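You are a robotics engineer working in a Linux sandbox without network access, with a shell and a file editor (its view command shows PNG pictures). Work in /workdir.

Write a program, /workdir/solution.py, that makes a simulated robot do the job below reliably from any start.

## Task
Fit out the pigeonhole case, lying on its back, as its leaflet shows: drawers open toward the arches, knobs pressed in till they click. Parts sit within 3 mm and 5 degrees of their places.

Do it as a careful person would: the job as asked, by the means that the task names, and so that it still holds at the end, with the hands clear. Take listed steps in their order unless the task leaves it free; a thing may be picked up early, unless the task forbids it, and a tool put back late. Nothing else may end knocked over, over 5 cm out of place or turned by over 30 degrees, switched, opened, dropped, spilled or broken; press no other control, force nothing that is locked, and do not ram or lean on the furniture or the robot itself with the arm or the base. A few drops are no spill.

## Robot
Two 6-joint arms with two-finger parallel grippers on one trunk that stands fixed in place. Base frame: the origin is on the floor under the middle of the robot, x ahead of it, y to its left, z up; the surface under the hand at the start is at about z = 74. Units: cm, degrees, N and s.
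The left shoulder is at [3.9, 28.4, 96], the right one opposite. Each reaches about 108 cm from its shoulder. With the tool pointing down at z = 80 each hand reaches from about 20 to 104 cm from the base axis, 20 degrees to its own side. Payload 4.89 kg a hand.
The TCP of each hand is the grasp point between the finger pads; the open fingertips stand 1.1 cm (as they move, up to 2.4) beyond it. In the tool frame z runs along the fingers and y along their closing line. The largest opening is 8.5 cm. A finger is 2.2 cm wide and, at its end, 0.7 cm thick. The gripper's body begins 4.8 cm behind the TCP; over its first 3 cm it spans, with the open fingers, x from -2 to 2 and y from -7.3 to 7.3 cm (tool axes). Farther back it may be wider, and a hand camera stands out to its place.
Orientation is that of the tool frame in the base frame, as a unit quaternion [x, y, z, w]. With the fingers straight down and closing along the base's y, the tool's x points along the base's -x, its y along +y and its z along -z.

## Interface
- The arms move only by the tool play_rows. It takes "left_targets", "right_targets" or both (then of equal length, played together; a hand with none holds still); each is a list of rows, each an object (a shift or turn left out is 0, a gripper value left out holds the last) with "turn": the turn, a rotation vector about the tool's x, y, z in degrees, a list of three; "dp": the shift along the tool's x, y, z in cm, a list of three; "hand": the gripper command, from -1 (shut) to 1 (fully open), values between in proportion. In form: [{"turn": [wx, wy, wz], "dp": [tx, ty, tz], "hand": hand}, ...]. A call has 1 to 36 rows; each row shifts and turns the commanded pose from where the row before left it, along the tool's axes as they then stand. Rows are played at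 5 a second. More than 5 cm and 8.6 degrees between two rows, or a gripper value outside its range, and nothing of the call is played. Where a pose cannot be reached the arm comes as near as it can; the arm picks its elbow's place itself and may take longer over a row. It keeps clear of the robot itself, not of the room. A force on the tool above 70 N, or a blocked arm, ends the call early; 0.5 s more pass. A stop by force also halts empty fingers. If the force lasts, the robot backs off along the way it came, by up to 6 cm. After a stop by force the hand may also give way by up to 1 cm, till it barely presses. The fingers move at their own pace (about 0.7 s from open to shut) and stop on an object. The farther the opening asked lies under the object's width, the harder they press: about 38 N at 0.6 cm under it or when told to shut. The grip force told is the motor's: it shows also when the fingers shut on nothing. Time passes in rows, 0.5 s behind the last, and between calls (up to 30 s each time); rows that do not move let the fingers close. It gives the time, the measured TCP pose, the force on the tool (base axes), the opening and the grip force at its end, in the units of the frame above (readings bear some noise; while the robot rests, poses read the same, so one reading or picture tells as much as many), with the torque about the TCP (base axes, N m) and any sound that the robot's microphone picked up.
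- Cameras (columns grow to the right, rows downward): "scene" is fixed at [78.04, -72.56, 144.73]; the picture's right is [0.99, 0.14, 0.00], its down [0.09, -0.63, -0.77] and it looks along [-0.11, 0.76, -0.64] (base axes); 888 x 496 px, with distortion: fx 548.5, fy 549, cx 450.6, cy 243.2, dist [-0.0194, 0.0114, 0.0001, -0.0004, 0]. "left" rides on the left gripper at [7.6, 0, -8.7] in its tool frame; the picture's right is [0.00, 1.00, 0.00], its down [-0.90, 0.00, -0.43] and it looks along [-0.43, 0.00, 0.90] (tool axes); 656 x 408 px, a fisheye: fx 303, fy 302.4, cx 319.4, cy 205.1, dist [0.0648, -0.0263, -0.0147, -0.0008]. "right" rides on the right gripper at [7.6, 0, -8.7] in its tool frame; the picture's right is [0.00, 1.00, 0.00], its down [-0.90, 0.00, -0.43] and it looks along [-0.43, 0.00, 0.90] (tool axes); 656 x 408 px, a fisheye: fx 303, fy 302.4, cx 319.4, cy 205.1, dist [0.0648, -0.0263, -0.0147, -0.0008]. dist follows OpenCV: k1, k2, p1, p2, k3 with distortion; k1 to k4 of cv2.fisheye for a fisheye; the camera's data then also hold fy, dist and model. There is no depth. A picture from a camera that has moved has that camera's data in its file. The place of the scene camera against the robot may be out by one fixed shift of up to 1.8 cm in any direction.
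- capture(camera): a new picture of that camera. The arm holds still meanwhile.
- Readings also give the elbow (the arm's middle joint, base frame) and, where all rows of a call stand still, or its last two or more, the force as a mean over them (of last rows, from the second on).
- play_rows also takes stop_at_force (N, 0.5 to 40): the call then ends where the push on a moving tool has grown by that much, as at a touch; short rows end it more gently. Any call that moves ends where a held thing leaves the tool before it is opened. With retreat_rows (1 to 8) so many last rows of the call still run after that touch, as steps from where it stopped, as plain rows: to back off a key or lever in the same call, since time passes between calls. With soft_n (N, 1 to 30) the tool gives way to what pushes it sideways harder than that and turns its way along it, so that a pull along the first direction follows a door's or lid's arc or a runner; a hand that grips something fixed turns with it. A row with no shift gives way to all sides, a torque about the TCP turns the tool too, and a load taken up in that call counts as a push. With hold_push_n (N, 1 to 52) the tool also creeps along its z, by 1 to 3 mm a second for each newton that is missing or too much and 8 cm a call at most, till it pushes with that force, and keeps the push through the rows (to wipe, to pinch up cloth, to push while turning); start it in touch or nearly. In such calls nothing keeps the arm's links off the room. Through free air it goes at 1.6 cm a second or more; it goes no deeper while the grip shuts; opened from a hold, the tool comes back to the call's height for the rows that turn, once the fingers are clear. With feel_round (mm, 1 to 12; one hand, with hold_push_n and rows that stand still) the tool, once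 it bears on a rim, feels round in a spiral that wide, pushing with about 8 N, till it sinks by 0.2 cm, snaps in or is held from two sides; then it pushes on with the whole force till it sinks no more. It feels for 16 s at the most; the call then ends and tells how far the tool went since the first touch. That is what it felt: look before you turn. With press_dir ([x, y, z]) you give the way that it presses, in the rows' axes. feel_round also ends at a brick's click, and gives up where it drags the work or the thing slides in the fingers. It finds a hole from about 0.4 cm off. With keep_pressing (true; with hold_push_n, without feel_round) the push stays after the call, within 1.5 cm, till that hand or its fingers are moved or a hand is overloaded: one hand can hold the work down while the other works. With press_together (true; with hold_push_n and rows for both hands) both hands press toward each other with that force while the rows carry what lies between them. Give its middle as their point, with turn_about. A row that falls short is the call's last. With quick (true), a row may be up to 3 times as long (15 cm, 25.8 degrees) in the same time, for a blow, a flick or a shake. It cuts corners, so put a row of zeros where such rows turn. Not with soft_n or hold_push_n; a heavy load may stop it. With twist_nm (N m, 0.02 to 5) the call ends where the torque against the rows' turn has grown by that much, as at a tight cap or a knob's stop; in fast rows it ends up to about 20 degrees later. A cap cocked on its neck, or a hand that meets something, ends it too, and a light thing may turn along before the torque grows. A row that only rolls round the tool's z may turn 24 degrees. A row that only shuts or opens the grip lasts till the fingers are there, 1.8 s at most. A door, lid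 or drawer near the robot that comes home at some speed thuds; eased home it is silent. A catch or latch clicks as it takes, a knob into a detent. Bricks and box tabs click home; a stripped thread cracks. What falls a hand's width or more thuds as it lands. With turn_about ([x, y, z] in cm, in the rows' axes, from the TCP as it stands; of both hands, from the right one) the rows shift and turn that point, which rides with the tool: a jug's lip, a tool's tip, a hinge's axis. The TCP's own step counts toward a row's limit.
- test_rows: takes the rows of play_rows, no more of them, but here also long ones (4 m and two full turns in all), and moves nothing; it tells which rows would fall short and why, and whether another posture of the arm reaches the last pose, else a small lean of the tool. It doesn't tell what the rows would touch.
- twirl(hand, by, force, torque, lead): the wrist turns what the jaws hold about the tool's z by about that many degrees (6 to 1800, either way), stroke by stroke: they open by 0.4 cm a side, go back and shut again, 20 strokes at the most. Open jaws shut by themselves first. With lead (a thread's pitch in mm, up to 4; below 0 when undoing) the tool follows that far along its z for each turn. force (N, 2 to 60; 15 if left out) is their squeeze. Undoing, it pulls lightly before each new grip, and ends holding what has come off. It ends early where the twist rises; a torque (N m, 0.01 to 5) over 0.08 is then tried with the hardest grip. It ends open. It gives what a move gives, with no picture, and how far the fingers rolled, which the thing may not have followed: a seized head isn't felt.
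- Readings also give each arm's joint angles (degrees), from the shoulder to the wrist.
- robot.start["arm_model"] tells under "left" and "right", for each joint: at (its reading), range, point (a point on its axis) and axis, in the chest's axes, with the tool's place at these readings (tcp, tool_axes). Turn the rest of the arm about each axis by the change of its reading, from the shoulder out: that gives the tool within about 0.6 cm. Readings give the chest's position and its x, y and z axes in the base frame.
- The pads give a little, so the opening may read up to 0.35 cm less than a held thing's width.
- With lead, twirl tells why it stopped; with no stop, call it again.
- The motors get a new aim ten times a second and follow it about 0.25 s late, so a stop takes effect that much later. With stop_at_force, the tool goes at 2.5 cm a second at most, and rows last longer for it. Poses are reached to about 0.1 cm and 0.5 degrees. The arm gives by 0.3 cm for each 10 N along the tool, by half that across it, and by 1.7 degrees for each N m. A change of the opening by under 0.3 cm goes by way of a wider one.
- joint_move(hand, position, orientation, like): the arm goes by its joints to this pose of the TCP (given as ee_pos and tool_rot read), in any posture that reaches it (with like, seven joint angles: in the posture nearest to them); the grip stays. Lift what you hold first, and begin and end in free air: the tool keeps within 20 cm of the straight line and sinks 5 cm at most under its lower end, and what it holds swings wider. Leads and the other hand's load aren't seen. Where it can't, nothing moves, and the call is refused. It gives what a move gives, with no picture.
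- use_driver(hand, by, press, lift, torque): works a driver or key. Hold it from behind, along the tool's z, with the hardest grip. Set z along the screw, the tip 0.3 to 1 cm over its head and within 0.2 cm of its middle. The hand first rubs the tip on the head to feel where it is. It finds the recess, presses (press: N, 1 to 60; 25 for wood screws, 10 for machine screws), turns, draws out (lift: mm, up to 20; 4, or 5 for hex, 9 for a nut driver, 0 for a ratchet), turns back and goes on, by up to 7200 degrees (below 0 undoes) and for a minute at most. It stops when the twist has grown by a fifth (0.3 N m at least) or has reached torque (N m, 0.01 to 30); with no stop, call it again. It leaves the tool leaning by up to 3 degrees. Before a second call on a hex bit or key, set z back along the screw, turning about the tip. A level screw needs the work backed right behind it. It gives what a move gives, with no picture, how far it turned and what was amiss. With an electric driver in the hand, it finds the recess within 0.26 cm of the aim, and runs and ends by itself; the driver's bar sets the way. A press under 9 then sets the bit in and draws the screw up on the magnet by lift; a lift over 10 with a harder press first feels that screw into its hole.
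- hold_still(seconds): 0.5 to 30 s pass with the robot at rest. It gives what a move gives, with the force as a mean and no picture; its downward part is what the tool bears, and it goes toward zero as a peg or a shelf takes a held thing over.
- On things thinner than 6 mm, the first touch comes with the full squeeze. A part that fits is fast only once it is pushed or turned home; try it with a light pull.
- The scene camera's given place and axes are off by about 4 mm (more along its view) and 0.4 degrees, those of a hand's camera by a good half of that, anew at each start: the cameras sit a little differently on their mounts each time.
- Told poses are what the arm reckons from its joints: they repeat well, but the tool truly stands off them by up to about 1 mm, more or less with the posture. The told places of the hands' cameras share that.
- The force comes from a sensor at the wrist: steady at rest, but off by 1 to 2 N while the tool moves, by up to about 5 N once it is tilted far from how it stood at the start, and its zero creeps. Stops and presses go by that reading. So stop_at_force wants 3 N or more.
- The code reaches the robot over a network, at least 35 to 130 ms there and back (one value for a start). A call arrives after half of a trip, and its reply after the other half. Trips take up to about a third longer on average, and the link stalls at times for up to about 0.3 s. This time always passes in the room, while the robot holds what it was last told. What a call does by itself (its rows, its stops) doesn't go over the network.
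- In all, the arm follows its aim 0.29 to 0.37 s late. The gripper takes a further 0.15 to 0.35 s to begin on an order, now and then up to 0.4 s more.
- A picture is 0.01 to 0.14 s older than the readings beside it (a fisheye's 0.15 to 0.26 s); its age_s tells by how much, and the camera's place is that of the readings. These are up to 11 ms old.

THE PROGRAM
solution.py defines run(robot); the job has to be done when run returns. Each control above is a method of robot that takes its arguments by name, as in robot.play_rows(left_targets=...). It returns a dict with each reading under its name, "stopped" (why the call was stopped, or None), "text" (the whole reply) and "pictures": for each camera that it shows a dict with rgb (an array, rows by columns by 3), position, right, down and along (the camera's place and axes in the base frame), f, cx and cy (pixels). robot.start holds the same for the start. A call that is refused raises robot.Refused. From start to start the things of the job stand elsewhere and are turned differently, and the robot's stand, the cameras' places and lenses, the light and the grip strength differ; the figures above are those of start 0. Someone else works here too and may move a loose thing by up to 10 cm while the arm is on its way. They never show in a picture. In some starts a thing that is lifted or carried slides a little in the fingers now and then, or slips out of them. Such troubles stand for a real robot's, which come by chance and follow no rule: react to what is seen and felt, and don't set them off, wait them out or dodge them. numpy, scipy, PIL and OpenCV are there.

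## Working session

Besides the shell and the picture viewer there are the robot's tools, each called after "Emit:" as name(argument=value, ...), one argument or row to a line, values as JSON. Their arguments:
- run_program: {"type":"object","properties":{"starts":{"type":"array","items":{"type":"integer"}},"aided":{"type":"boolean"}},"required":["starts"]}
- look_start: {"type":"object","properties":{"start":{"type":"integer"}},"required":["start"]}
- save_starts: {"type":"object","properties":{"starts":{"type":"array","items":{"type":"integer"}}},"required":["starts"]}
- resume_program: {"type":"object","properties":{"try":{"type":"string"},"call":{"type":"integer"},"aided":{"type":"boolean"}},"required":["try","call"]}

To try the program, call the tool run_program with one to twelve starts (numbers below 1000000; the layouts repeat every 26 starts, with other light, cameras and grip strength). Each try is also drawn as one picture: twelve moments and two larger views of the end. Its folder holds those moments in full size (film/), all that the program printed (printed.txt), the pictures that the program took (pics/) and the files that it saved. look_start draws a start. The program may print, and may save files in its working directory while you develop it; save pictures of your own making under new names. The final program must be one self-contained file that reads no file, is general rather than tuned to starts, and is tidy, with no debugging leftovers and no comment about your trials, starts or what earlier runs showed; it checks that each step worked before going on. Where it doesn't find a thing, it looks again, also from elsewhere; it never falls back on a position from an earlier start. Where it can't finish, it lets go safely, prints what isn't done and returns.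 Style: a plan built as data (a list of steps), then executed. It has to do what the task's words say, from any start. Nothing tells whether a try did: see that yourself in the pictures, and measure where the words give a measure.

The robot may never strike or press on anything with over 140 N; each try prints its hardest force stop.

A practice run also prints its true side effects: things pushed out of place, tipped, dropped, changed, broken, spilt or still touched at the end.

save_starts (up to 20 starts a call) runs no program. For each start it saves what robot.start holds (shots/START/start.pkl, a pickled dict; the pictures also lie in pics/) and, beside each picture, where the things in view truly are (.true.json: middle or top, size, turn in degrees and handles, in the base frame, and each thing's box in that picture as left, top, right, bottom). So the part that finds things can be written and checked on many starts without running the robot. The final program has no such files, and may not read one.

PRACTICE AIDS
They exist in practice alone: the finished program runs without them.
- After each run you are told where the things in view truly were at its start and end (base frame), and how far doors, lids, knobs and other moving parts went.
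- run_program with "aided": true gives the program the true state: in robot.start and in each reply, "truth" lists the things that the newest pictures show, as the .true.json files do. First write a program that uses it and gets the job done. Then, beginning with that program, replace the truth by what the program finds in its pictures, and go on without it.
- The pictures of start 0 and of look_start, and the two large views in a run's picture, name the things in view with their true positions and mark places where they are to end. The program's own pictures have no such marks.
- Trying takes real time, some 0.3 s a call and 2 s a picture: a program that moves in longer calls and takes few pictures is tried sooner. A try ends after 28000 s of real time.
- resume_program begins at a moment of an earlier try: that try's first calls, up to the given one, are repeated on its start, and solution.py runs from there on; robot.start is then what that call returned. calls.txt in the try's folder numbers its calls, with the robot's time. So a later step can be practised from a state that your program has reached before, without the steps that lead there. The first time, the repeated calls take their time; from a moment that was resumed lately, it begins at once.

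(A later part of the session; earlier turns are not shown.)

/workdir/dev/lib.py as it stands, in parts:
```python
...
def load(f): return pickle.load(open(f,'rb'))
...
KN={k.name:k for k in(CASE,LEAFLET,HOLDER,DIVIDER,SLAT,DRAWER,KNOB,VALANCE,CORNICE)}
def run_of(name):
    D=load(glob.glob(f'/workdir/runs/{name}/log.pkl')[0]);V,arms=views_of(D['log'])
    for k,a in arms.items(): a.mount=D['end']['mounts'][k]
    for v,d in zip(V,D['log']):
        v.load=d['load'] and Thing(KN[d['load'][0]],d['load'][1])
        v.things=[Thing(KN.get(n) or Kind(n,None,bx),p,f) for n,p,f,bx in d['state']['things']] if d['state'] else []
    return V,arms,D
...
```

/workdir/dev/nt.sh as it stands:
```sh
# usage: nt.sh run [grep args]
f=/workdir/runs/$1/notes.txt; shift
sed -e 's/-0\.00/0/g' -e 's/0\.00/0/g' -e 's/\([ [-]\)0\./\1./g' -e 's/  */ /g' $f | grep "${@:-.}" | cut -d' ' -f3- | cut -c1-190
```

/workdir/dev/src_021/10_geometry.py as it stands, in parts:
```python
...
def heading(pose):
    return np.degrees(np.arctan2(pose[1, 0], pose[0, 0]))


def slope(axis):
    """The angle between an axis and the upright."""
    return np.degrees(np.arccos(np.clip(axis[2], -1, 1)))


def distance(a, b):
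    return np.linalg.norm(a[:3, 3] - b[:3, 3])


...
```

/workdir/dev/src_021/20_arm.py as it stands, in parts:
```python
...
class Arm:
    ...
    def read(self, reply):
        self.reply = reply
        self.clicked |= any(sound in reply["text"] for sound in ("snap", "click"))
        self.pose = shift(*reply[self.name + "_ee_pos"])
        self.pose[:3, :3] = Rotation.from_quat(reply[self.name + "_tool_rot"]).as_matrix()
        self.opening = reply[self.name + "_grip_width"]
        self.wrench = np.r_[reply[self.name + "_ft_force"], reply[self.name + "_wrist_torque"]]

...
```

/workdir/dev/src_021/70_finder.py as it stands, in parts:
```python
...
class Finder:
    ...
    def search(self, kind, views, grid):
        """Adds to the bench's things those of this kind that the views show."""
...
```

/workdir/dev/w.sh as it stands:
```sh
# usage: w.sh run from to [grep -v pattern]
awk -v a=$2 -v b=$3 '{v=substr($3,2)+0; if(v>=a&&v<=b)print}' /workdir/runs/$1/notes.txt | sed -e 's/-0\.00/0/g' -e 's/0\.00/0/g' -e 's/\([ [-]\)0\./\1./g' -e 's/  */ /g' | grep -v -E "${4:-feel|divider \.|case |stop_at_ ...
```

```bash
cd /workdir; for n in 26 27 29 31 36 39 40 42 44 46 49 50; do echo "== $n"; sh dev/nt.sh 021_start$n -E "trouble|recover|EXC|END|thud|left the|slip" ; done
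```

```text
== 26
v151 END
== 27
v36 > play_rows [] heard: thud
v36 trouble the divider is not in the fingers
v36 recover divider 0 left [52.50 26.51 82.90] 0 G(1.0,2.6,90,0,0.0) -90 0 0
v62 trouble the divider does not go in
v62 recover divider 8.20 left [52.76 26.84 83.74] 6.00 G(1.0,2.6,90,0,0.0) 90 6.00 .34
v62 EXC Traceback (most recent call last):
if failed else self.carry_out)(move)
"solution.py", line 1827, in recover
v62 END
== 29
v147 trouble the cornice is not where it was
v147 recover cornice 0 right [90.87 -23.66 75.40] 0 G(2.1,1.05,0,0,0) 180 0 .13
v158 END
== 31
v60 > play_rows [] stopped in row 12 (right hand): the held thing left the tool; the commanded pose is now the measured one
v60 trouble the slat is not in the fingers
v60 recover slat 4.10 right [85.88 -10.22 82.90] 0 G(0.6,2.6,0,0,0.0) 180 0 0
v90 > play_rows [] stopped in row 12 (right hand): the held thing left the tool; the commanded pose is now the measured one
v90 trouble the drawer is not in the fingers
v90 recover drawer -4.10 right [44.80 -2.35 82.50] 0 G(7.0,1.3,90,0.0,0.0) 90 0 0
v173 END
== 36
v154 END
== 39
v126 > play_rows ['stop_at_force'] stopped in row 10 (right hand): the held thing left the tool; the commanded pose is now the measured one
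v126 trouble the valance is not in the fingers
v126 recover valance True right [44.24 -52.18 74.90] 0 G(1.3,0.5,0,0.0,0.0) 180 0 .15
v153 END
== 40
v140 trouble the valance is not where it was
v140 recover valance True right [105.84 -29.07 74.90] 0 G(7.7,0.5,90,0.0,0.0) 90 30 3.05
v160 END
== 42
v151 END
== 44
v125 trouble the valance is not where it was
v125 recover valance -12.30 right [49.85 -18.22 74.90] 0 G(7.7,0.5,90,0.0,0.0) -90 0 0
v161 END
== 46
v148 END
== 49
v104 trouble the knob is not where it was
v104 recover knob -12.30 right [94.29 -.61 76.70] 0 G(1.6,1.5,75,-.45,0.0) -105.00 20 4.29
v110 trouble the knob is not where it was
v110 recover knob 12.30 right [99.88 -2.50 76.70] 0 G(1.6,1.5,15,0,0.0) -165.00 30 3.75
v115 trouble the knob is not where it was
v115 recover knob 12.30 right [99.83 -2.39 76.70] 0 G(1.6,1.5,0,0,0.0) 180 30 3.73
v120 trouble the knob is not where it was
v120 recover knob 12.30 right [99.85 -2.48 76.70] 0 G(1.6,1.5,15,0,0.0) 15.00 30 3.48
v140 trouble the knob does not go in
v140 recover knob 12.30 right [100.16 -2.39 76.70] 0 G(1.6,1.5,45,0,0.0) 45.00 40 4.61
v140 EXC Traceback (most recent call last):
if failed else self.carry_out)(move)
"solution.py", line 1827, in recover
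v140 END
== 50
v139 trouble the valance is not where it was
v139 recover valance -4.10 right [68.84 -34.73 74.90] 0 G(7.7,0.5,90,0.0,0.0) -90 0 0
v161 END
```

```bash
cd /workdir; sh dev/w.sh 021_start27 33 62 | head -120; ls runs/021_start27
```

```text
299s c143 v33 placed -.10 .93 [.01 .04 0 0 0 .01]
300s c144 v33 move divider 0 left [52.43 26.46 82.90] 0 G(1.0,2.6,90,0,0.0) -90 0 0
305s c148 v34 pick .92 .91 [.01 .10 0 0 0 .12]
312s c151 v35 pick .83 .74 [0 -.02 0 0 0 -.07]
315s c154 v36 shut .99 [-.02 0 -.02 0 -.15 0] .79 [.01 -.02 0 0 0 0]
319s c155 v36 > play_rows [] heard: thud
319s c155 v36 trouble the divider is not in the fingers
319s c155 v36 recover divider 0 left [52.50 26.51 82.90] 0 G(1.0,2.6,90,0,0.0) -90 0 0
382s c186 v45 rummage [1.39 1.31 1.30] [55.81 23.04 82.90] 0
382s c186 v45 rummage [1.34 1.31 1.31] [52.34 26.36 83.72] 6.76
382s c186 v45 move divider 8.20 left [52.34 26.36 83.72] 6.76 G(1.0,2.6,90,0,0.0) 90 6.76 .34
407s c191 v46 pick .78 .79 [-.04 .63 -.04 -.66 -1.57 -.03]
415s c194 v47 pick .51 .41 [-.01 .01 -.01 -.06 -.29 -.08]
423s c202 v48 shut .99 [-.03 0 -.02 0 .23 0] .57 [-.03 .05 0 0 0 0]
431s c206 v49 held .67 .67 [.04 .01 0 0 .01 0]
434s c209 v50 held .57 .57 [.03 -.02 0 0 -.80 0]
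454s c224 v50 shake
460s c227 v50 shake
468s c231 v50 rest 0 0 0 8.40
471s c234 v51 held .54 .54 [.01 -.02 0 0 -.86 0]
492s c250 v51 shake
499s c253 v51 shake
505s c256 v51 rest 0 0 0 8.28
508s c259 v52 held .37 .37 [.01 0 0 0 -.40 0]
525s c270 v52 shake
533s c274 v52 shake
539s c277 v52 rest 0 0 1 8.21
542s c280 v53 held .33 .33 [0 0 0 0 .52 0]
563s c296 v53 shake
570s c299 v53 shake
576s c302 v53 rest 0 0 -1 8.27
579s c305 v54 held .46 .46 [.02 0 0 0 -.89 0]
597s c317 v54 shake
604s c320 v54 shake
610s c323 v54 rest 0 1 0 8.16
613s c326 v55 held .31 .31 [.01 .04 0 0 -.58 0]
636s c343 v55 shake
642s c346 v55 shake
649s c349 v55 rest 0 -1 0 8.09
652s c352 v56 held .25 .17 [0 0 0 0 -2.90 0]
678s c372 v56 shake
685s c375 v56 shake
692s c378 v56 rest 1 0 0 7.70
695s c381 v57 held .30 .20 [0 -.01 0 0 -2.74 0]
720s c400 v57 rest -1 0 0 7.29
724s c403 v58 held .26 .17 [0 -.01 .01 0 -2.99 0]
749s c422 v58 rest 0 0 0 6.92
753s c425 v59 held .25 .25 [0 -.01 .01 0 -.59 0]
779s c444 v59 rest 0 1 1 6.73
782s c447 v60 held .32 .32 [0 -.01 .01 0 -.73 0]
808s c466 v60 rest 0 -1 -1 6.71
812s c469 v61 held .25 .24 [.01 .01 -.50 0 -2.93 0]
839s c489 v61 rest 0 1 -1 5.82
843s c492 v62 held .36 .36 [0 -.01 0 0 .11 0]
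869s c511 v62 rest 0 -1 1 5.95
872s c512 v62 trouble the divider does not go in
872s c512 v62 recover divider 8.20 left [52.76 26.84 83.74] 6.00 G(1.0,2.6,90,0,0.0) 90 6.00 .34
873s c513 v62 EXC Traceback (most recent call last):
873s c513 v62 END
calls.txt
film
film.png
log.pkl
notes.txt
pics
printed.txt
solution.py
```

```bash
cd /workdir; sh dev/w.sh 021_start31 135 173 | head -120
```

```text
1550s c929 v135 placed 0 .83 [.07 .02 0 0 0 0]
1551s c930 v135 move knob 4.10 right [102.84 -15.88 76.70] 0 G(1.6,1.5,45,0,0.0) -135.00 30 3.00
1560s c934 v136 pick 1.00 .95 [-.01 .02 0 0 0 0]
1568s c937 v137 pick .97 .94 [.02 .02 0 0 0 0]
1571s c940 v138 shut 1.56 [-.02 0 .03 0 .01 0] .98 [.04 .04 0 -.20 -.20 0]
1580s c944 v139 held .85 .85 [0 0 0 0 .13 0]
1580s c944 v139 front 1.00 [.07 .03 0 0 0 .02]
1583s c947 v140 held .91 .91 [0 0 0 -.22 .07 0]
1583s c947 v140 front 1.00 [.08 .04 0 0 0 .06]
1610s c967 v140 rest 0 0 0 .02
1612s c968 v140 > play_rows ['hold_push_n', 'press_dir'] heard: snap
1612s c968 v140 press 8 86.36 [-.80 .10 7.50 -.06 -.17 -.09]
1616s c972 v141 placed 0 .85 [-.11 -.10 0 0 0 0]
1617s c973 v141 move valance -12.30 left [68.91 24.15 74.90] 0 G(7.7,0.5,90,0.0,0.0) -90 0 .30
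1633s c978 v142 pick .75 .79 [0 -.03 0 0 0 -.48]
1641s c981 v143 pick .62 .66 [-.01 -.02 0 0 0 .09]
1648s c988 v144 shut 7.72 [-.04 0 -.02 0 .34 0] .53 [0 -.04 0 0 0 0]
1661s c992 v145 held .48 .48 [0 0 0 0 .29 0]
1664s c995 v146 held .45 .45 [0 0 0 0 .24 0]
1679s c1005 v146 rest 0 0 0 .49
1687s c1010 v146 push -.04 [.30 .30 1.10 -.03 .07 .03]
1689s c1013 v147 placed -.04 .50 [-.13 .05 0 0 0 -.15]
1690s c1014 v147 move valance 4.10 left [65.65 -14.87 74.90] 0 G(7.7,0.5,90,0.0,0.0) -90 10 1.00
1697s c1018 v148 pick .75 .80 [.05 -.01 0 0 0 -.06]
1705s c1021 v149 pick .66 .71 [-.01 -.02 0 0 0 -.07]
1710s c1026 v150 shut 7.72 [-.02 0 0 0 .05 0] .53 [0 .02 0 0 0 0]
1718s c1030 v151 held .55 .55 [0 0 .02 0 .65 0]
1721s c1033 v152 held .52 .52 [0 0 0 0 .71 0]
1738s c1045 v152 rest 0 0 0 .51
1746s c1050 v152 push -.03 [.10 -.40 .40 .06 .06 .03]
1748s c1053 v153 placed -.03 .73 [.08 .03 0 0 0 -.02]
1750s c1054 v153 move valance 12.30 left [76.99 13.46 74.90] 0 G(7.7,0.5,90,0.0,0.0) -90 10 1.00
1755s c1058 v154 pick .64 .72 [.08 .02 0 0 0 .70]
1763s c1061 v155 pick .67 .52 [.01 -.01 0 0 0 -.56]
1771s c1069 v156 shut 7.72 [.02 0 -.05 0 -.06 0] .31 [-.01 .13 0 0 0 0]
1778s c1073 v157 held .43 .43 [-.03 0 -.15 0 .74 0]
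1781s c1076 v158 held .34 .34 [0 0 -.01 0 .05 0]
1803s c1093 v158 shake
1810s c1096 v158 shake
1816s c1099 v158 rest 0 0 0 .65
1824s c1104 v158 push .53 [1.10 1.00 1.10 -.06 .10 .02]
1829s c1106 v158 push .51 [1.10 .30 1.00 -.09 .15 .03]
1834s c1108 v158 push -.21 [.50 .60 .30 -.10 .08 .04]
1836s c1111 v159 placed -.21 .26 [-.05 .04 0 0 0 .02]
1837s c1112 v159 move valance -4.10 right [93.46 .52 74.90] 0 G(7.7,0.5,90,0.0,0.0) -90 20 3.83
1857s c1118 v160 pick .77 .83 [.02 .06 0 0 0 -.39]
1865s c1121 v161 pick .73 .72 [-.01 -.03 0 0 0 .40]
1869s c1125 v162 shut 7.72 [.03 0 .01 0 .13 0] .62 [0 0 0 0 0 0]
1881s c1129 v163 held .53 .53 [0 0 -.01 0 .04 0]
1884s c1132 v164 held .61 .61 [0 0 .01 0 -.06 0]
1904s c1147 v164 rest 0 0 0 .50
1912s c1152 v164 push -.11 [-.40 .70 3.80 -.12 -.06 -.02]
1914s c1155 v165 placed -.11 .47 [-.06 -.03 0 0 0 0]
1915s c1156 v165 move cornice 0 right [89.47 -21.97 75.40] 0 G(2.1,1.05,0,0,0) 180 0 0
1932s c1166 v168 pick .83 .86 [0 .03 0 0 0 -.16]
1941s c1169 v169 pick .76 .48 [0 -.02 0 0 0 .08]
1949s c1177 v170 shut 2.20 [-.04 0 -.01 0 -.42 0] .98 [0 -.04 0 0 0 0]
1959s c1181 v171 held .42 .42 [0 -.01 -.06 0 -.88 0]
1962s c1184 v172 held .44 .44 [0 0 -.04 0 -.02 0]
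1983s c1199 v172 shake
1991s c1203 v172 shake
2001s c1208 v172 rest 0 0 0 .25
2010s c1213 v172 push .01 [.20 1.60 .80 -.22 .01 -.01]
2012s c1216 v173 placed .01 .64 [0 -.05 0 0 0 -.80]
2023s c1220 v173 END
```

```bash
cd /workdir; export OMP_NUM_THREADS=1; cat dev/t38.py dev/t39.py; python dev/t39.py 3 0.75 021_start27:46,47,48,49,50,51,54,58,62; sh dev/w.sh 021_start27 50 50 "xxxx" | head -40
```

```text
exec(open('/workdir/dev/lib.py').read())
D=load(f'/workdir/runs/{sys.argv[1]}/log.pkl');last={}
for i in range(int(sys.argv[3]),int(sys.argv[4])+1):
    d=D['log'][i];s=str([(t['centre'],t['tilt'],t['yaw']) for t in d['truth'] if sys.argv[2] in t['name']])
    print(i,d['tag'][:14],int(d['time']),d['hand'][:3,3].round(1),s if s!=last else '');last=s
exec(open('/workdir/dev/lib.py').read())
ims=[];names=[]
for a in sys.argv[3:]:
    r,ids=a.split(':');D=load(f'/workdir/runs/{r}/log.pkl')
    for i in map(int,ids.split(',')): ims.append(cv2.imdecode(D['log'][i]['rgb'],1));names.append(f'{r[4:]} {i}')
show(ims,int(sys.argv[1]),float(sys.argv[2]),names=names)
434s c209 v50 held .57 .57 [.03 -.02 0 0 -.80 0]
434s c209 v50 case .96 [-.01 0 0 0 0 0]
444s c217 v50 feel [.10 -.09 8.85 -.04 -.25 .08] [0 0 0] 0 0
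445s c218 v50 feel [-.05 .06 8.74 .03 .22 -.39] [.09 0 -.60] -1.94 2.67
447s c219 v50 feel [-.04 .03 8.60 .03 .22 .08] [.10 -.01 -.60] -.90 1.42
448s c220 v50 feel [-.01 -.04 8.54 -.04 -.25 .08] [0 0 -.30] .19 .44
450s c221 v50 feel [.02 .03 8.42 -.19 -.31 .08] [.03 0 .10] -1.87 .43
451s c222 v50 feel [.03 -.05 8.41 -.12 .16 .23] [.17 -.20 2.60] 1.14 1.14
452s c223 v50 feel [.01 -.07 8.41 -.23 .20 .08] [.14 -.24 2.80] 2.16 1.88
454s c224 v50 feel [.01 -.07 8.40 -.23 .20 .08] [0 -.40 3.40] 2.11 8.60
454s c224 v50 shake
457s c225 v50 feel [-.08 -.05 8.42 -.08 .26 -.03] [-.50 -.30 3.30] -7.05 31.81
459s c226 v50 feel [-.08 -.05 8.42 -.08 .26 -.03] [-.50 -.60 3.00] -4.03 26.87
460s c227 v50 feel [0 -.05 8.46 .29 .24 -.18] [-.30 .22 1.90] -8.08 12.04
460s c227 v50 shake
464s c228 v50 feel [0 -.11 8.44 .03 .22 -.18] [0 0 .50] -2.95 1.56
465s c229 v50 feel [0 -.11 8.41 -.12 .16 -.18] [0 0 3.20] -.89 5.45
467s c230 v50 feel [0 -.11 8.40 -.12 .16 -.18] [0 0 3.00] .07 9.20
468s c231 v50 feel [0 -.11 8.40 -.12 .16 -.18] [0 0 3.10] .10 11.48
468s c231 v50 rest 0 0 0 8.40
```

View /workdir/pics/a.png

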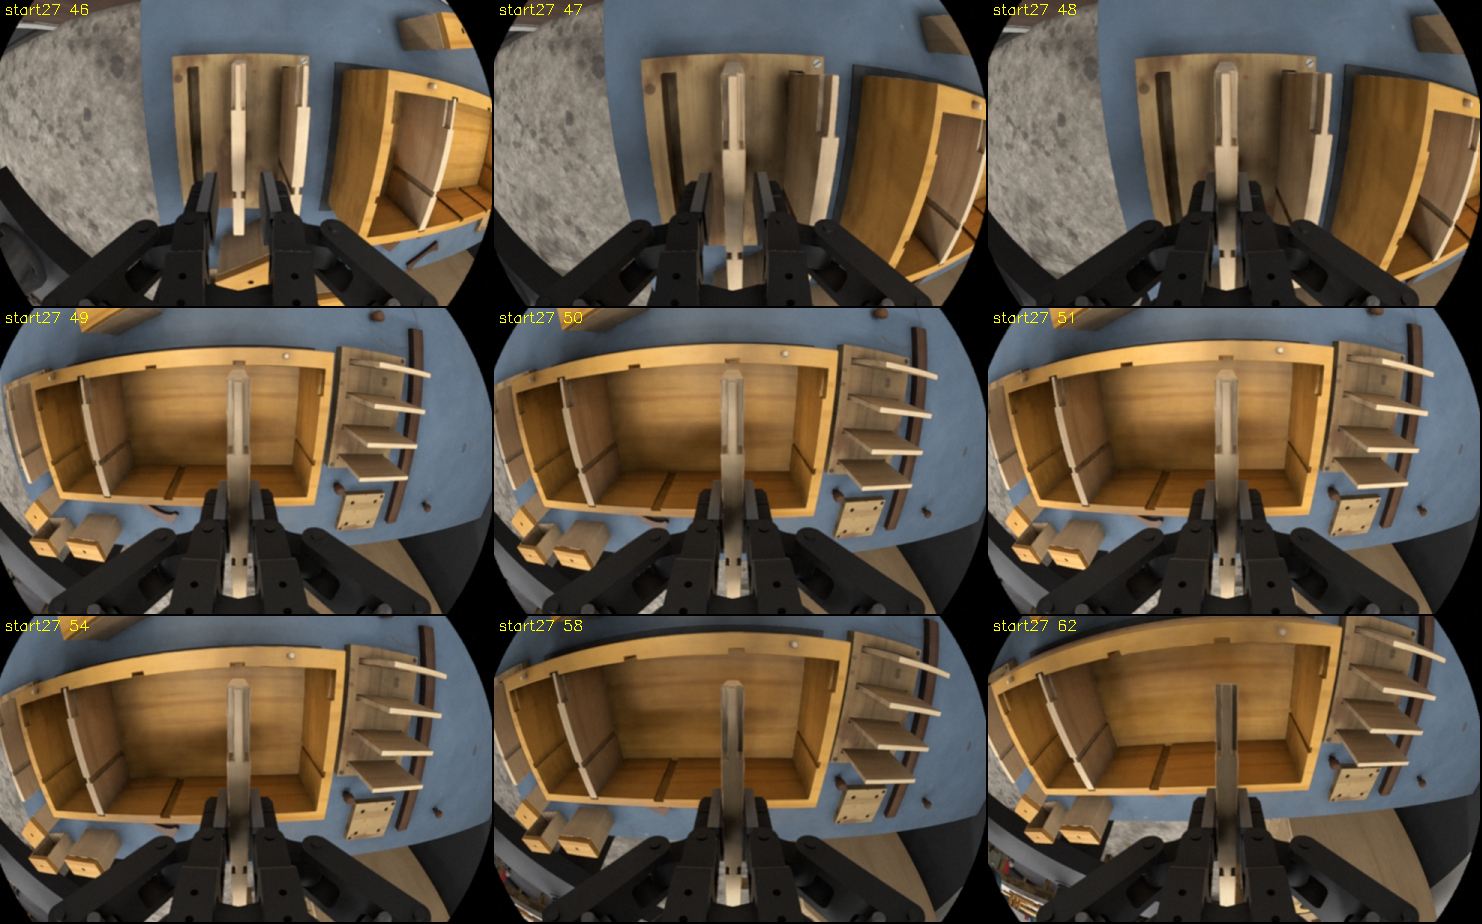

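```bash
cd /workdir; export OMP_NUM_THREADS=1; cat > dev/t62.py <<'E'
exec(open('/workdir/dev/lib.py').read())
def note(*a): pass
V,arms,D=run_of(sys.argv[1])
for i in range(int(sys.argv[3]),int(sys.argv[4])+1):
    d=D['log'][i];v=V[i]
    ts=[t for t in d['truth'] if sys.argv[2] in t['name']]
    if v.load: P=v.hand@v.load.pose
    else: P=min([t.pose for t in v.things if t.kind.name==sys.argv[2]],key=lambda p:distance(p,v.hand))
    K=KN[sys.argv[2]]
    m=(P@K.middle)[:3,3]
    t=min(ts,key=lambda t:np.linalg.norm(np.array(t['centre'])-m))
    print(i,d['tag'][:12],'belief',m,round(slope(P[:3,2]),1),round(heading(P),1),'truth',t['centre'],t['tilt'],t['yaw'],t['foot_top_z'],'hand',round(slope(-v.hand[:3,2]),1))
print(t)
E
python dev/t62.py 021_start27 divider 46 62
```

```text
46 pick/carry_o belief [52.63 26.76 79.5 ] 6.8 -45.0 truth [52.6, 26.8, 79.5] 7 -45.0 [74.4, 84.5] hand 6.7
47 pick/carry_o belief [53.1  27.12 79.52] 6.0 -45.2 truth [52.6, 26.8, 79.5] 7 -45.0 [74.4, 84.5] hand 5.8
48 pick/carry_o belief [53.04 27.18 79.51] 6.0 -45.6 truth [52.6, 26.8, 79.5] 7 -45.0 [74.4, 84.5] hand 6.3
49 insert/fit_i belief [77.68 -0.09 91.17] 0.1 -45.0 truth [77.2, -0.6, 91.2] 1 -45.0 [86.9, 95.6] hand 0.3
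50 insert/fit_i belief [77.62 -0.21 88.9 ] 0.1 -45.0 truth [77.1, -0.7, 88.9] 1 -45.0 [84.6, 93.3] hand 0.3
51 insert/fit_i belief [77.56 -0.29 88.72] 0.2 -45.2 truth [77.0, -0.8, 88.7] 0 -45.0 [84.5, 93.0] hand 0.5
52 insert/fit_i belief [77.51 -0.21 88.78] 0.1 -45.0 truth [76.9, -0.8, 88.8] 1 -45.0 [84.4, 93.2] hand 1.4
53 insert/fit_i belief [77.57 -0.21 88.73] 0.2 -43.2 truth [77.0, -0.8, 88.8] 2 -43.0 [84.3, 93.3] hand 1.7
54 insert/fit_i belief [77.51 -0.18 88.73] 0.3 -46.7 truth [76.9, -0.7, 88.8] 1 -47.0 [84.4, 93.2] hand 1.2
55 insert/fit_i belief [77.66 -0.02 88.82] 0.5 -44.9 truth [77.0, -0.7, 88.9] 2 -45.0 [84.4, 93.4] hand 1.8
56 insert/fit_i belief [77.44 -0.35 88.77] 0.4 -45.2 truth [76.8, -1.0, 88.8] 3 -45.0 [84.2, 93.4] hand 2.4
57 insert/fit_i belief [77.68 -0.35 88.77] 0.1 -45.1 truth [76.9, -1.1, 88.9] 6 -45.0 [83.9, 93.9] hand 5.6
58 insert/fit_i belief [77.43 -0.04 88.87] 0.4 -44.9 truth [76.5, -1.0, 89.1] 10 -45.0 [83.6, 94.5] hand 8.6
59 insert/fit_i belief [77.69 -0.18 88.78] 0.1 -45.0 truth [76.6, -1.2, 89.1] 14 -45.0 [83.2, 94.9] hand 11.5
60 insert/fit_i belief [77.77  0.   88.9 ] 0.4 -43.4 truth [76.7, -1.1, 89.2] 15 -44.0 [83.2, 95.1] hand 11.8
61 insert/fit_i belief [77.48 -0.39 88.9 ] 0.5 -46.5 truth [76.3, -1.5, 89.2] 16 -46.0 [83.1, 95.4] hand 12.9
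62 insert/fit_i belief [77.78 -0.08 88.85] 0.3 -47.0 truth [76.5, -1.2, 89.8] 20 -47.0 [83.3, 96.2] hand 15.6
{'name': 'grooved divider', 'centre': [76.5, -1.2, 89.8], 'size': [1.0, 14.6, 8.5], 'yaw': -47.0, 'tilt': 20, 'foot_top_z': [83.3, 96.2]}
```

```bash
cd /workdir; export OMP_NUM_THREADS=1; python dev/t62.py 021_start31 valance 154 159; sh dev/w.sh 021_start31 158 158 "xxxx" | head -40; python dev/t39.py 3 0.75 021_start31:154,155,156,157,158,159
```

```text
154 pick/carry_o belief [71.16  6.84 82.85] 0.0 -46.3 truth [70.7, 6.4, 82.8] 0 -46.0 [82.4, 83.3] hand 10.0
155 pick/carry_o belief [77.59 13.78 74.45] 0.0 -54.6 truth [77.0, 13.4, 74.4] 0 -55.0 [74.0, 74.9] hand 9.9
156 pick/carry_o belief [77.58 13.76 74.45] 0.1 -55.0 truth [77.0, 13.4, 74.5] 0 -55.0 [74.0, 74.9] hand 9.9
157 insert/fit_i belief [76.69  0.87 87.48] 0.2 -46.6 truth [76.1, 0.3, 87.5] 0 -47.0 [87.0, 87.9] hand 10.1
158 insert/fit_i belief [76.83  0.85 85.01] 0.3 -46.7 truth [76.3, 0.4, 85.2] 1 -47.0 [84.7, 85.7] hand 9.1
159 fit_in/carry belief [76.68  0.94 83.5 ] 0.2 -46.8 truth [75.3, 0.2, 77.7] 44 -46.0 [74.7, 80.7] hand 9.2
{'name': 'arched valance', 'centre': [75.3, 0.2, 77.7], 'size': [7.7, 2.6, 0.9], 'yaw': -46.0, 'tilt': 44, 'foot_top_z': [74.7, 80.7]}
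1781s c1076 v158 held .34 .34 [0 0 -.01 0 .05 0]
1781s c1076 v158 case .84 [-.01 -.01 0 0 0 .08]
1781s c1076 v158 divider .82 8.21 -.14
1791s c1084 v158 feel [0 0 1.21 .18 .11 -.04] [0 0 0] 0 0
1792s c1085 v158 feel [.02 .02 1.13 .18 .11 -.04] [-.17 -.09 -.10] .99 0
1793s c1086 v158 feel [.02 .02 1.04 .18 .11 -.04] [-.20 -.03 -.40] -.01 1.41
1795s c1087 v158 feel [.02 -.02 .94 -.42 -.15 -.02] [-.09 0 0] -1.00 .69
1796s c1088 v158 feel [.02 .01 .83 .22 .21 -.05] [-.20 0 .20] -.02 .04
1797s c1089 v158 feel [-.06 .02 .72 -.42 -.15 -.02] [-.20 0 .30] -2.01 .77
1799s c1090 v158 feel [-.06 .04 .76 .19 .10 -.08] [-2.74 1.97 2.70] -7.30 .67
1800s c1091 v158 feel [-.09 0 .71 .14 .01 .08] [-.05 .67 3.00] .90 .45
1802s c1092 v158 feel [-.09 0 .71 .14 .01 .08] [-.39 .84 2.70] -2.10 1.05
1803s c1093 v158 feel [-.10 0 .72 .19 .10 -.08] [-.51 .96 2.90] -3.12 1.57
1803s c1093 v158 shake
1807s c1094 v158 feel [-.14 -.04 .68 .08 .15 -.08] [-.05 -.31 3.40] -1.97 4.16
1808s c1095 v158 feel [-.14 -.04 .68 .08 .15 -.08] [0 -.40 3.00] -1.97 4.89
1810s c1096 v158 feel [-.14 -.04 .68 .08 .15 -.08] [0 -.34 3.20] -.97 5.57
1810s c1096 v158 shake
1814s c1097 v158 feel [-.15 -.05 .65 -.14 .21 -.30] [-2.38 -.90 3.00] -3.10 4.23
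1815s c1098 v158 feel [-.15 -.05 .65 -.03 .18 -.19] [-.40 -.20 3.10] -2.01 1.41
1816s c1099 v158 feel [-.15 -.05 .65 -.03 .18 -.19] [-.39 -.21 3.40] -1.02 1.42
1816s c1099 v158 rest 0 0 0 .65
1824s c1104 v158 > play_rows ['stop_at_force'] stopped in row 6 (left hand): F
1824s c1104 v158 push .53 [1.10 1.00 1.10 -.06 .10 .02]
1829s c1106 v158 > play_rows ['stop_at_force'] stopped in row 5 (left hand): F
1829s c1106 v158 push .51 [1.10 .30 1.00 -.09 .15 .03]
1834s c1108 v158 push -.21 [.50 .60 .30 -.10 .08 .04]
```

View /workdir/pics/a.png

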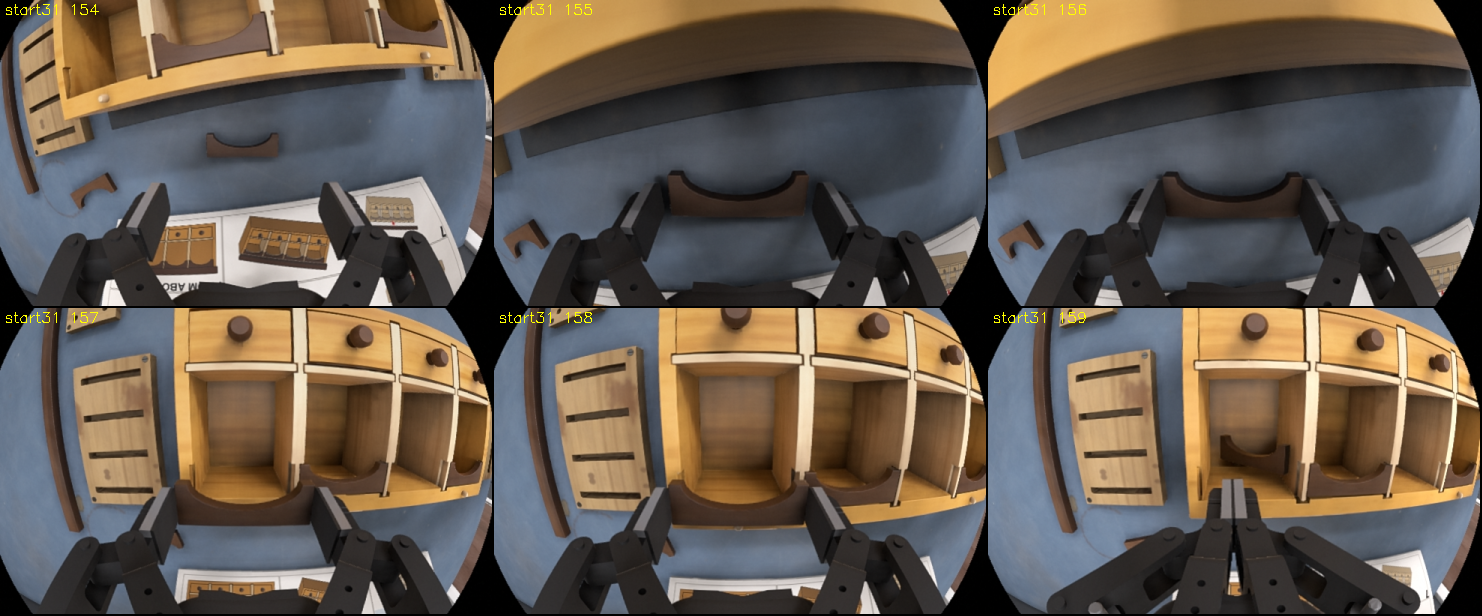

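```bash
cd /workdir; cat > dev/t63.py <<'E'
import re,glob,sys
kind=sys.argv[1]
for f in sorted(glob.glob('/workdir/runs/02[1-9]_*/notes.txt')+glob.glob('/workdir/runs/019_*/notes.txt') if len(sys.argv)<3 else glob.glob(f'/workdir/runs/{sys.argv[2]}*/notes.txt')):
    cur=None;out=[]
    for l in open(f):
        w=l.split()
        if len(w)<4 or not w[0].endswith('s'): continue
        num=lambda: [float(x) for x in re.findall(r'-?\d+\.\d+',' '.join(w[4:]))]
        if w[3] in('move','recover'):
            if cur: out.append(cur)
            cur=f"{f.split('/')[-2][:3]}_{f.split('/')[-2][9:]} {w[2]} {re.search(r'G[^ ]*',l).group(0)[1:12]} L{float(w[-2]):.0f}" if w[4]==kind and w[3]=='move' else None
        elif cur:
            n=num()
            if w[3]=='pick': cur+=f' p{n[0]:.2f}'
            if w[3]=='shut': cur+=f' S{n[7]:.2f}({n[8]:.2f},{n[9]:.2f})'
            if w[3]=='held': cur+=f' H{n[0]:.2f}({n[2]:.2f},{n[4]:.2f},{n[6]:.1f})'
            if w[3]=='shake': cur+=' ~'
            if w[3]=='rest': cur+=f' R{n[-1]:.2f}'
            if w[3]=='push': cur+=f' P{n[0]:.2f}'
            if w[3]=='press': cur+=f' K{w[4]}'
            if w[3]=='placed': cur+=f' ={n[1]:.2f}'
            if w[3]=='trouble': cur+=' TROUBLE'
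    if cur: out.append(cur)
    for o in out: print(o.replace('0.','.').replace('-.00','0').replace('.00','0')[:230])
E
python dev/t63.py valance
```

```text
019_11 v119 (7.7,90,.0 L-0 p.68 p.65 S.57(0,-.03) H.44(0,0,.3) H.38(0,0,.2) R.54 P-.01 =.49
019_11 v125 (7.7,90,.0 L-0 p.61 p.56 S.64(0,-.01) H.40(0,.01,.3) H.37(0,0,.2) R.52 P-.02 =.45
019_11 v131 (7.7,90,.0 L-0 p.62 p.63 S.56(0,-.02) H.43(0,-.01,.1) H.41(0,.01,.2) R.51 P0 =.47
019_11 v137 (1.3,.0,. L-0 p.77 p.67 S.73(0,-.02)
019_11 v140 (7.7,90,.0 L-0 p.67 p.64 S.63(0,.02) H.47(0,-.03,.4) H.47(0,.02,.2) R.47 P-.01 =.67
019_15 v116 (7.7,90,.0 L-0 p.64 p.39 TROUBLE
019_15 v122 (7.7,90,.0 L-0 p.70 p.68 S.58(0,.04) H.53(0,.01,.3) H.43(0,0,.2) R.44 P-.01 =.65
019_15 v128 (7.7,90,.0 L-10 p.66 p.61 S.51(0,.03) H.42(0,.01,.4) H.45(0,0,.4) ~ R.54 P-.03 =.57
019_15 v134 (7.7,90,.0 L-10 p.73 p.43 S.57(0,-.06) TROUBLE
019_15 v141 (7.7,90,.0 L10 p.73 p.61 S.59(0,-.01) H.53(0,-.01,.1) H.42(0,0,.1) R.52 P-.03 =.62
019_15 v147 (1.3,.0,. L40 p.62 p.60 S.51(-.04,.01)
019_15 v150 (7.7,90,.0 L-0 p.69 p.66 S.58(0,.03) H.42(0,-.01,.1) H.40(0,.01,.2) ~ R.54 P-.05 =.60
019_17 v116 (7.7,90,.0 L-0 p.63 p.64 S.57(0,-.03) H.41(0,-.01,.3) H.32(0,.01,.2) R.56 P.06 =.43
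019_17 v122 (7.7,90,.0 L-0 p.64 p.63 S.51(0,0) H.37(0,0,.3) H.36(0,0,.3) R.62 P.09 =.54
019_17 v128 (7.7,90,.0 L-0 p.74 p.68 S.54(0,.02) H.50(0,-.03,.5) H.38(0,0,.4) R.52 P-.01 =.51
019_17 v134 (1.3,.0,. L-0 p.64 p.53 S.70(-.04,.02)
019_17 v137 (7.7,90,.0 L-0 p.62 p.61 S.63(0,0) H.47(0,0,-.1) H.36(0,0,.2) R.51 P-.02 =.59
019_21 v116 (7.7,90,.0 L-0 p.71 p.64 S.54(0,-.01) H.35(0,0,.2) H.31(0,0,.2) R.51 P-.06 =.50
019_21 v122 (7.7,90,.0 L-0 p.64 p.62 S.53(0,.01) H.41(0,-.01,.2) H.39(0,0,.2) R.48 P-.07 =.69
019_21 v128 (7.7,90,.0 L-0 p.63 p.63 S.60(0,.03) H.39(0,0,.2) H.41(0,0,.3) R.50 P-.04 =.45
019_21 v134 (7.7,90,.0 L-10 p.62 p.61 S.55(0,.01) H.52(0,.01,.4) H.40(0,.01,.5) R.47 P-.05 =.57
019_25 v112 (7.7,90,.0 L-0 p.74 p.64 S.49(0,-.03) H.32(0,-.01,.2) H.33(0,0,.2) ~ R.53 P-.02 =.50
019_25 v122 (7.7,90,.0 L-20 TROUBLE
019_25 v126 (7.7,90,.0 L20 TROUBLE
019_25 v130 (7.7,90,.0 L-20 TROUBLE
019_25 v134 (7.7,90,.0 L20 TROUBLE
019_25 v138 (7.7,90,.0 L-0 p.67 p.59 S.54(0,.06) H.44(0,.02,.1) H.28(0,0,.1) ~ R.52 P-.07 =.44
019_25 v144 (7.7,90,-. L-10 TROUBLE
019_25 v148 (7.7,90,.9 L-20 TROUBLE
019_7 v111 (7.7,90,.0 L-0 TROUBLE
019_7 v119 (7.7,90,.0 L-0 TROUBLE
019_7 v123 (7.7,90,.0 L10 TROUBLE
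019_8 v116 (7.7,90,.0 L-0 p.62 p.63 S.56(0,.01) H.42(0,0,.3) H.40(0,0,.2) ~ R.48 P.01 =.49
019_8 v122 (7.7,90,.0 L-0 p.71 p.67 S.60(0,.04) H.49(0,0,.0) H.32(0,0,.2) R.51 P0 =.53
019_8 v128 (7.7,90,.0 L-0 p.62 p.61 S.56(0,-.02) H.50(0,.01,.0) H.38(0,0,.2) R.50 P-.02 =.51
019_8 v134 (7.7,90,.0 L-0 p.62 p.61 S.57(0,-.01) H.43(0,0,.1) H.37(0,0,.3) R.54 P-.02 =.49
021_26 v116 (7.7,.5,90 L0 p.66 p.68 S.58(0,.01) H.42(0,-.01,.1) H.27(0,-.01,.3) R.53 P.01 =.50
021_26 v122 (7.7,.5,90 L0 p.73 p.69 S.62(0,-.02) H.38(0,0,.3) H.34(0,-.01,.3) R.57 P.03 =.58
021_26 v128 (7.7,.5,90 L10 p.64 p.53 S.59(0,-.03) H.44(0,0,-.3) H.52(0,.01,-.4) R.53 P0 =.83
021_26 v134 (2.6,.5,0, L20 p.65 p.60 S.46(0,0)
021_26 v137 (7.7,.5,90 L0 p.74 p.69 S.58(0,.01) H.42(0,.01,-.0) H.32(0,-.01,.2) R.54 P.02 =.61
021_29 v117 (7.7,.5,90 L0 p.72 p.68 S.61(0,.03) H.43(0,-.03,.4) H.35(.01,.02,.2) R.56 P.01 =.68
021_29 v123 (7.7,.5,90 L0 p.63 p.55 S.65(0,-.02) H.40(0,0,.3) H.41(0,.01,.4) R.55 P.04 =.46
021_29 v129 (7.7,.5,90 L0 p.70 p.63 S.57(0,-.02) H.50(0,.01,-.2) H.45(0,0,-.2) R.54 P.04 =.44
021_29 v135 (1.3,.5,0, L0 p.65 p.60 S.82(.02,.01)
021_29 v138 (7.7,.5,90 L0 p.64 p.64 S.60(0,0) H.37(0,-.02,.2) H.33(0,.01,.2) R.54 P.03 =.67
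021_31 v141 (7.7,.5,90 L0 p.75 p.62 S.53(0,-.04) H.48(0,0,.3) H.45(0,0,.2) R.49 P-.04 =.50
021_31 v147 (7.7,.5,90 L10 p.75 p.66 S.53(0,.02) H.55(0,.02,.7) H.52(0,0,.7) R.51 P-.03 =.73
021_31 v153 (7.7,.5,90 L10 p.64 p.67 S.31(-.01,.13) H.43(-.03,-.15,.7) H.34(0,-.01,.1) ~ ~ R.65 P.53 P.51 P-.21 =.26
021_31 v159 (7.7,.5,90 L20 p.77 p.73 S.62(0,0) H.53(0,-.01,.0) H.61(0,.01,-.1) R.50 P-.11 =.47
021_36 v113 (7.7,.5,90 L0 p.72 p.73 S.58(0,.03) H.62(.02,.17,-.7) H.35(-.02,-.16,1.0) R.50 P0 =.60
021_36 v119 (7.7,.5,90 L0 p.69 p.66 S.57(0,.02) H.40(0,-.01,.3) H.42(0,.01,.3) R.51 P0 =.43
021_36 v131 (7.7,.5,90 L10 p.74 p.69 S.63(.01,.02) H.56(0,.02,-.0) H.57(0,0,-.2) R.54 P-.05 =.83
021_36 v137 (1.3,.5,0, L10 p.70 p.62 S.61(0,-.01)
021_36 v140 (7.7,.5,90 L0 p.73 p.62 S.50(0,.03) H.29(0,0,.2) H.38(0,0,.3) R.53 P-.03 =.49
021_39 v111 (7.7,.5,90 L10 p.72 p.57 S.64(0,0) H.63(.01,-.05,-.1) H.58(0,-.01,-.0) R.41 P-.08 =.67
021_39 v117 (7.7,.5,90 L10 p.62 p.59 S.53(0,.03) H.36(0,0,.4) H.45(0,0,.6) ~ R.49 P-.10 =.59
021_39 v123 (1.3,.5,0, L0 p.70 p.66 S.80(.01,.01) TROUBLE
021_39 v130 (7.7,.5,90 L0 p.74 p.72 S.64(0,.01) H.36(0,-.01,.2) H.34(0,0,.1) R.51 P-.09 =.47
021_39 v136 (1.3,.5,0, L0 p.70 p.65 S.30(.03,-.01)
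021_39 v139 (7.7,.5,90 L0 p.74 p.71 S.62(0,-.03) H.42(0,0,.1) H.38(0,0,.3) R.51 P-.09 =.71
021_40 v117 (7.7,.5,90 L0 p.66 p.64 S.56(0,.01) H.37(.01,.11,-.6) H.35(-.01,-.12,.9) R.49 P0 =.42
021_40 v123 (7.7,.5,90 L10 p.61 p.60 S.58(0,0) H.51(0,.01,.5) H.49(0,.01,.3) R.56 P-.02 =.62
021_40 v129 (1.3,.5,0, L0 p.79 p.71 S.82(.02,.03)
021_40 v132 (7.7,.5,90 L0 p.66 p.67 S.49(0,-.04) H.36(0,-.02,.2) H.42(0,.01,.2) R.62 P.06 =.54
021_40 v138 (7.7,.5,90 L30 p.66 p.35 TROUBLE
021_40 v143 (7.7,.5,90 L10 p.75 p.76 S.60(0,.03)
021_40 v146 (7.7,.5,90 L0 p.68 p.63 S.53(0,.06) H.38(.01,.07,.0) H.41(-.01,-.06,.6) ~ R.52 P-.01 =.59
021_42 v116 (7.7,.5,90 L0 p.67 p.62 S.61(0,-.01) H.46(0,0,-.2) H.41(0,0,-.2) R.57 P.06 =.38
021_42 v122 (7.7,.5,90 L0 p.71 p.64 S.57(0,.10) H.42(.01,.03,.2) H.33(0,0,.3) ~ R.53 P.02 =.50
021_42 v128 (7.7,.5,90 L10 p.71 p.70 S.61(.02,-.01) H.61(0,0,-.1) H.56(0,0,-.0) R.60 P.05 =10
021_42 v134 (1.3,.5,0, L0 p.75 p.64 S.71(-.05,.01) ~ ~
021_42 v137 (7.7,.5,90 L0 p.67 p.67 S.54(0,.02) H.45(0,.01,.1) H.39(0,0,.2) R.62 P.07 =.48
021_44 v123 (7.7,.5,90 L0 p.70 p.36 TROUBLE
021_44 v129 (7.7,.5,90 L0 p.68 p.62 S.53(0,-.02) H.43(0,0,-.1) H.42(.01,-.30,.1) R.51 P.02 =.69
021_44 v135 (7.7,.5,90 L0 p.74 p.50 S.54(0,-.06) H.51(0,0,-.1) H.46(0,-.02,-.1) R.53 P.02 =.74
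021_44 v141 (7.7,.5,90 L0 p.67 p.67 S.58(0,-.04) H.46(0,0,-.1) H.43(0,0,-.2) R.54 P-.01 =.69
021_44 v147 (7.7,.5,90 L0 p.67 p.67 S.59(0,.02) H.50(0,0,.2) H.42(0,0,.2) R.53 P.01 =.52
021_46 v116 (7.7,.5,90 L0 p.70 p.66 S.58(0,-.01) H.40(0,.01,.2) H.35(0,0,.3) R.50 P-.08 =.60
021_46 v122 (7.7,.5,90 L0 p.70 p.50 S.49(0,-.03) H.42(0,0,-.1) H.40(0,0,-.1) R.50 P-.08 =.68
021_46 v128 (7.7,.5,90 L0 p.72 p.65 S.59(0,.08) H.47(0,0,.1) H.38(0,0,.3) R.56 P.02 =.43
021_46 v134 (7.7,.5,90 L0 p.69 p.65 S.58(0,.01) H.44(0,.01,.2) H.37(0,0,.2) R.59 P.06 =.45
021_50 v119 (7.7,.5,90 L0 p.63 p.65 S.52(0,-.05) H.41(0,0,.3) H.37(0,.02,.1) R.55 P-.04 =.44
021_50 v125 (7.7,.5,90 L0 p.62 p.62 S.57(0,-.02) H.50(0,0,.2) H.47(0,0,.2) R.52 P-.04 =.47
021_50 v131 (7.7,.5,90 L0 p.62 p.63 S.51(0,-.01) H.48(0,0,.3) H.40(0,0,.3) R.50 P-.04 =.47
021_50 v137 (7.7,.5,90 L0 p.70 p.40 TROUBLE
021_50 v143 (7.7,.5,90 L0 p.69 p.57 S.51(-.01,-.01) H.54(.04,-.20,-.1) H.53(0,0,-.3) R.51 P-.04 =.75
```

```bash
cd /workdir; export OMP_NUM_THREADS=1; sh dev/w.sh 021_start49 102 140 "feel|case |stop_at_force|cand" | cut -c1-130 | head -90; python dev/t39.py 3 0.75 021_start49:103,104,109,110,115,120,125,126,127
```

```text
1153s c738 v102 placed -.06 .98 [-.03 0 0 0 0 .08]
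1154s c739 v102 move knob -12.30 right [94.30 -.58 76.70] 0 G(1.6,1.5,75,-.45,0.0) -105.00 20 4.29
1183s c745 v103 pick .90 .85 [-.01 .03 0 0 0 0]
1191s c748 v104 pick .51 .15 [0 0 0 0 0 0]
1191s c748 v104 trouble the knob is not where it was
1191s c748 v104 recover knob -12.30 right [94.29 -.61 76.70] 0 G(1.6,1.5,75,-.45,0.0) -105.00 20 4.29
1222s c763 v108 move knob 12.30 right [99.79 -2.56 76.70] 0 G(1.6,1.5,15,0,0.0) -165.00 30 3.75
1252s c769 v109 pick .45 .50 [.10 .04 0 0 0 0]
1260s c772 v110 pick .31 .20 [.04 -.03 0 0 0 0]
1260s c772 v110 trouble the knob is not where it was
1260s c772 v110 recover knob 12.30 right [99.88 -2.50 76.70] 0 G(1.6,1.5,15,0,0.0) -165.00 30 3.75
1274s c783 v113 move knob 12.30 right [99.90 -2.58 76.70] 0 G(1.6,1.5,0,0,0.0) 180 30 3.73
1290s c787 v114 pick .46 .55 [-.05 .20 0 0 0 0]
1298s c790 v115 pick .29 .25 [-.04 -.08 0 0 0 0]
1298s c790 v115 trouble the knob is not where it was
1298s c790 v115 recover knob 12.30 right [99.83 -2.39 76.70] 0 G(1.6,1.5,0,0,0.0) 180 30 3.73
1312s c801 v118 move knob 12.30 right [99.88 -2.58 76.70] 0 G(1.6,1.5,15,0,0.0) 15.00 30 3.48
1326s c805 v119 pick .49 .55 [.01 -.11 0 0 0 0]
1334s c808 v120 pick .29 .18 [-.02 0 0 0 0 0]
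1334s c808 v120 trouble the knob is not where it was
1334s c808 v120 recover knob 12.30 right [99.85 -2.48 76.70] 0 G(1.6,1.5,15,0,0.0) 15.00 30 3.48
1348s c819 v123 move knob 12.30 right [99.91 -2.55 76.70] 0 G(1.6,1.5,45,0,0.0) 45.00 40 4.61
1369s c823 v124 pick 1.00 .93 [.32 .15 0 0 0 0]
1378s c826 v125 pick .54 .44 [-.04 -.03 0 0 0 0]
1380s c829 v126 shut 1.22 [-.07 0 -.03 0 .06 0] 0 [0 0 0 0 0 0]
1398s c834 v127 held .26 .26 [0 0 0 0 0 0]
1398s c834 v127 front 1.00 [-.07 -.04 0 0 0 -.11]
1401s c837 v128 held .27 .27 [0 0 0 0 0 0]
1401s c837 v128 front .73 [-.06 -.04 0 0 0 -.04]
1420s c852 v128 shake
1426s c855 v128 shake
1432s c858 v128 rest 0 0 0 .66
1435s c861 v129 held .28 .28 [0 0 0 0 0 0]
1435s c861 v129 front 1.00 [-.09 -.01 0 0 0 -.03]
1448s c871 v129 shake
1455s c874 v129 shake
1461s c877 v129 rest 0 0 0 .64
1464s c880 v130 held .29 .29 [0 0 0 0 0 0]
1464s c880 v130 front 1.00 [-.02 .03 0 0 0 -.03]
1482s c895 v130 shake
1488s c898 v130 shake
1495s c901 v130 rest 0 0 1 .64
1497s c904 v131 held .30 .30 [0 0 0 0 0 0]
1497s c904 v131 front 1.00 [.02 -.05 0 0 0 -.08]
1516s c919 v131 shake
1522s c922 v131 shake
1529s c925 v131 rest 0 0 -1 .62
1531s c928 v132 held .23 .23 [0 0 0 0 0 0]
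1531s c928 v132 front 1.00 [.01 0 0 0 0 -.08]
1549s c943 v132 shake
1556s c946 v132 shake
1562s c949 v132 rest 0 1 0 .62
1565s c952 v133 held .21 .21 [0 0 0 0 0 0]
1565s c952 v133 front 1.00 [.01 -.02 0 0 0 -.07]
1583s c967 v133 shake
1590s c970 v133 shake
1596s c973 v133 rest 0 -1 0 .55
1598s c976 v134 held .19 .19 [0 0 0 0 0 0]
1598s c976 v134 front .90 [-.04 .06 0 0 0 .04]
1618s c992 v134 shake
1624s c995 v134 shake
1631s c998 v134 rest 1 0 0 .56
1633s c1001 v135 held .20 .20 [0 0 0 0 0 0]
1633s c1001 v135 front 1.00 [-.09 .02 0 0 0 -.06]
1649s c1013 v135 shake
1656s c1016 v135 shake
1662s c1019 v135 rest -1 0 0 .55
1664s c1022 v136 held .28 .28 [0 0 0 0 0 0]
1664s c1022 v136 front 1.00 [-.03 .03 0 0 0 -.06]
1684s c1038 v136 shake
1690s c1041 v136 shake
1697s c1044 v136 rest 0 0 0 .54
1700s c1047 v137 held .29 .29 [0 0 0 0 0 0]
1700s c1047 v137 front 1.00 [.01 .03 0 0 0 -.05]
1718s c1062 v137 shake
1724s c1065 v137 shake
1731s c1068 v137 rest 0 1 1 .57
1733s c1071 v138 held .28 .28 [0 0 0 0 0 0]
1733s c1071 v138 front 1.00 [.02 .06 0 0 0 -.03]
1752s c1086 v138 shake
1758s c1089 v138 shake
1764s c1092 v138 rest 0 -1 -1 .55
1767s c1095 v139 held .27 .27 [0 0 0 0 0 0]
1767s c1095 v139 front 1.00 [.02 .05 0 0 0 -.02]
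1787s c1111 v139 shake
1793s c1114 v139 shake
1800s c1117 v139 rest 0 1 -1 .51
1802s c1120 v140 held .25 .25 [0 0 0 0 0 0]
1802s c1120 v140 front 1.00 [.01 .05 0 0 0 -.05]
1820s c1133 v140 shake
```

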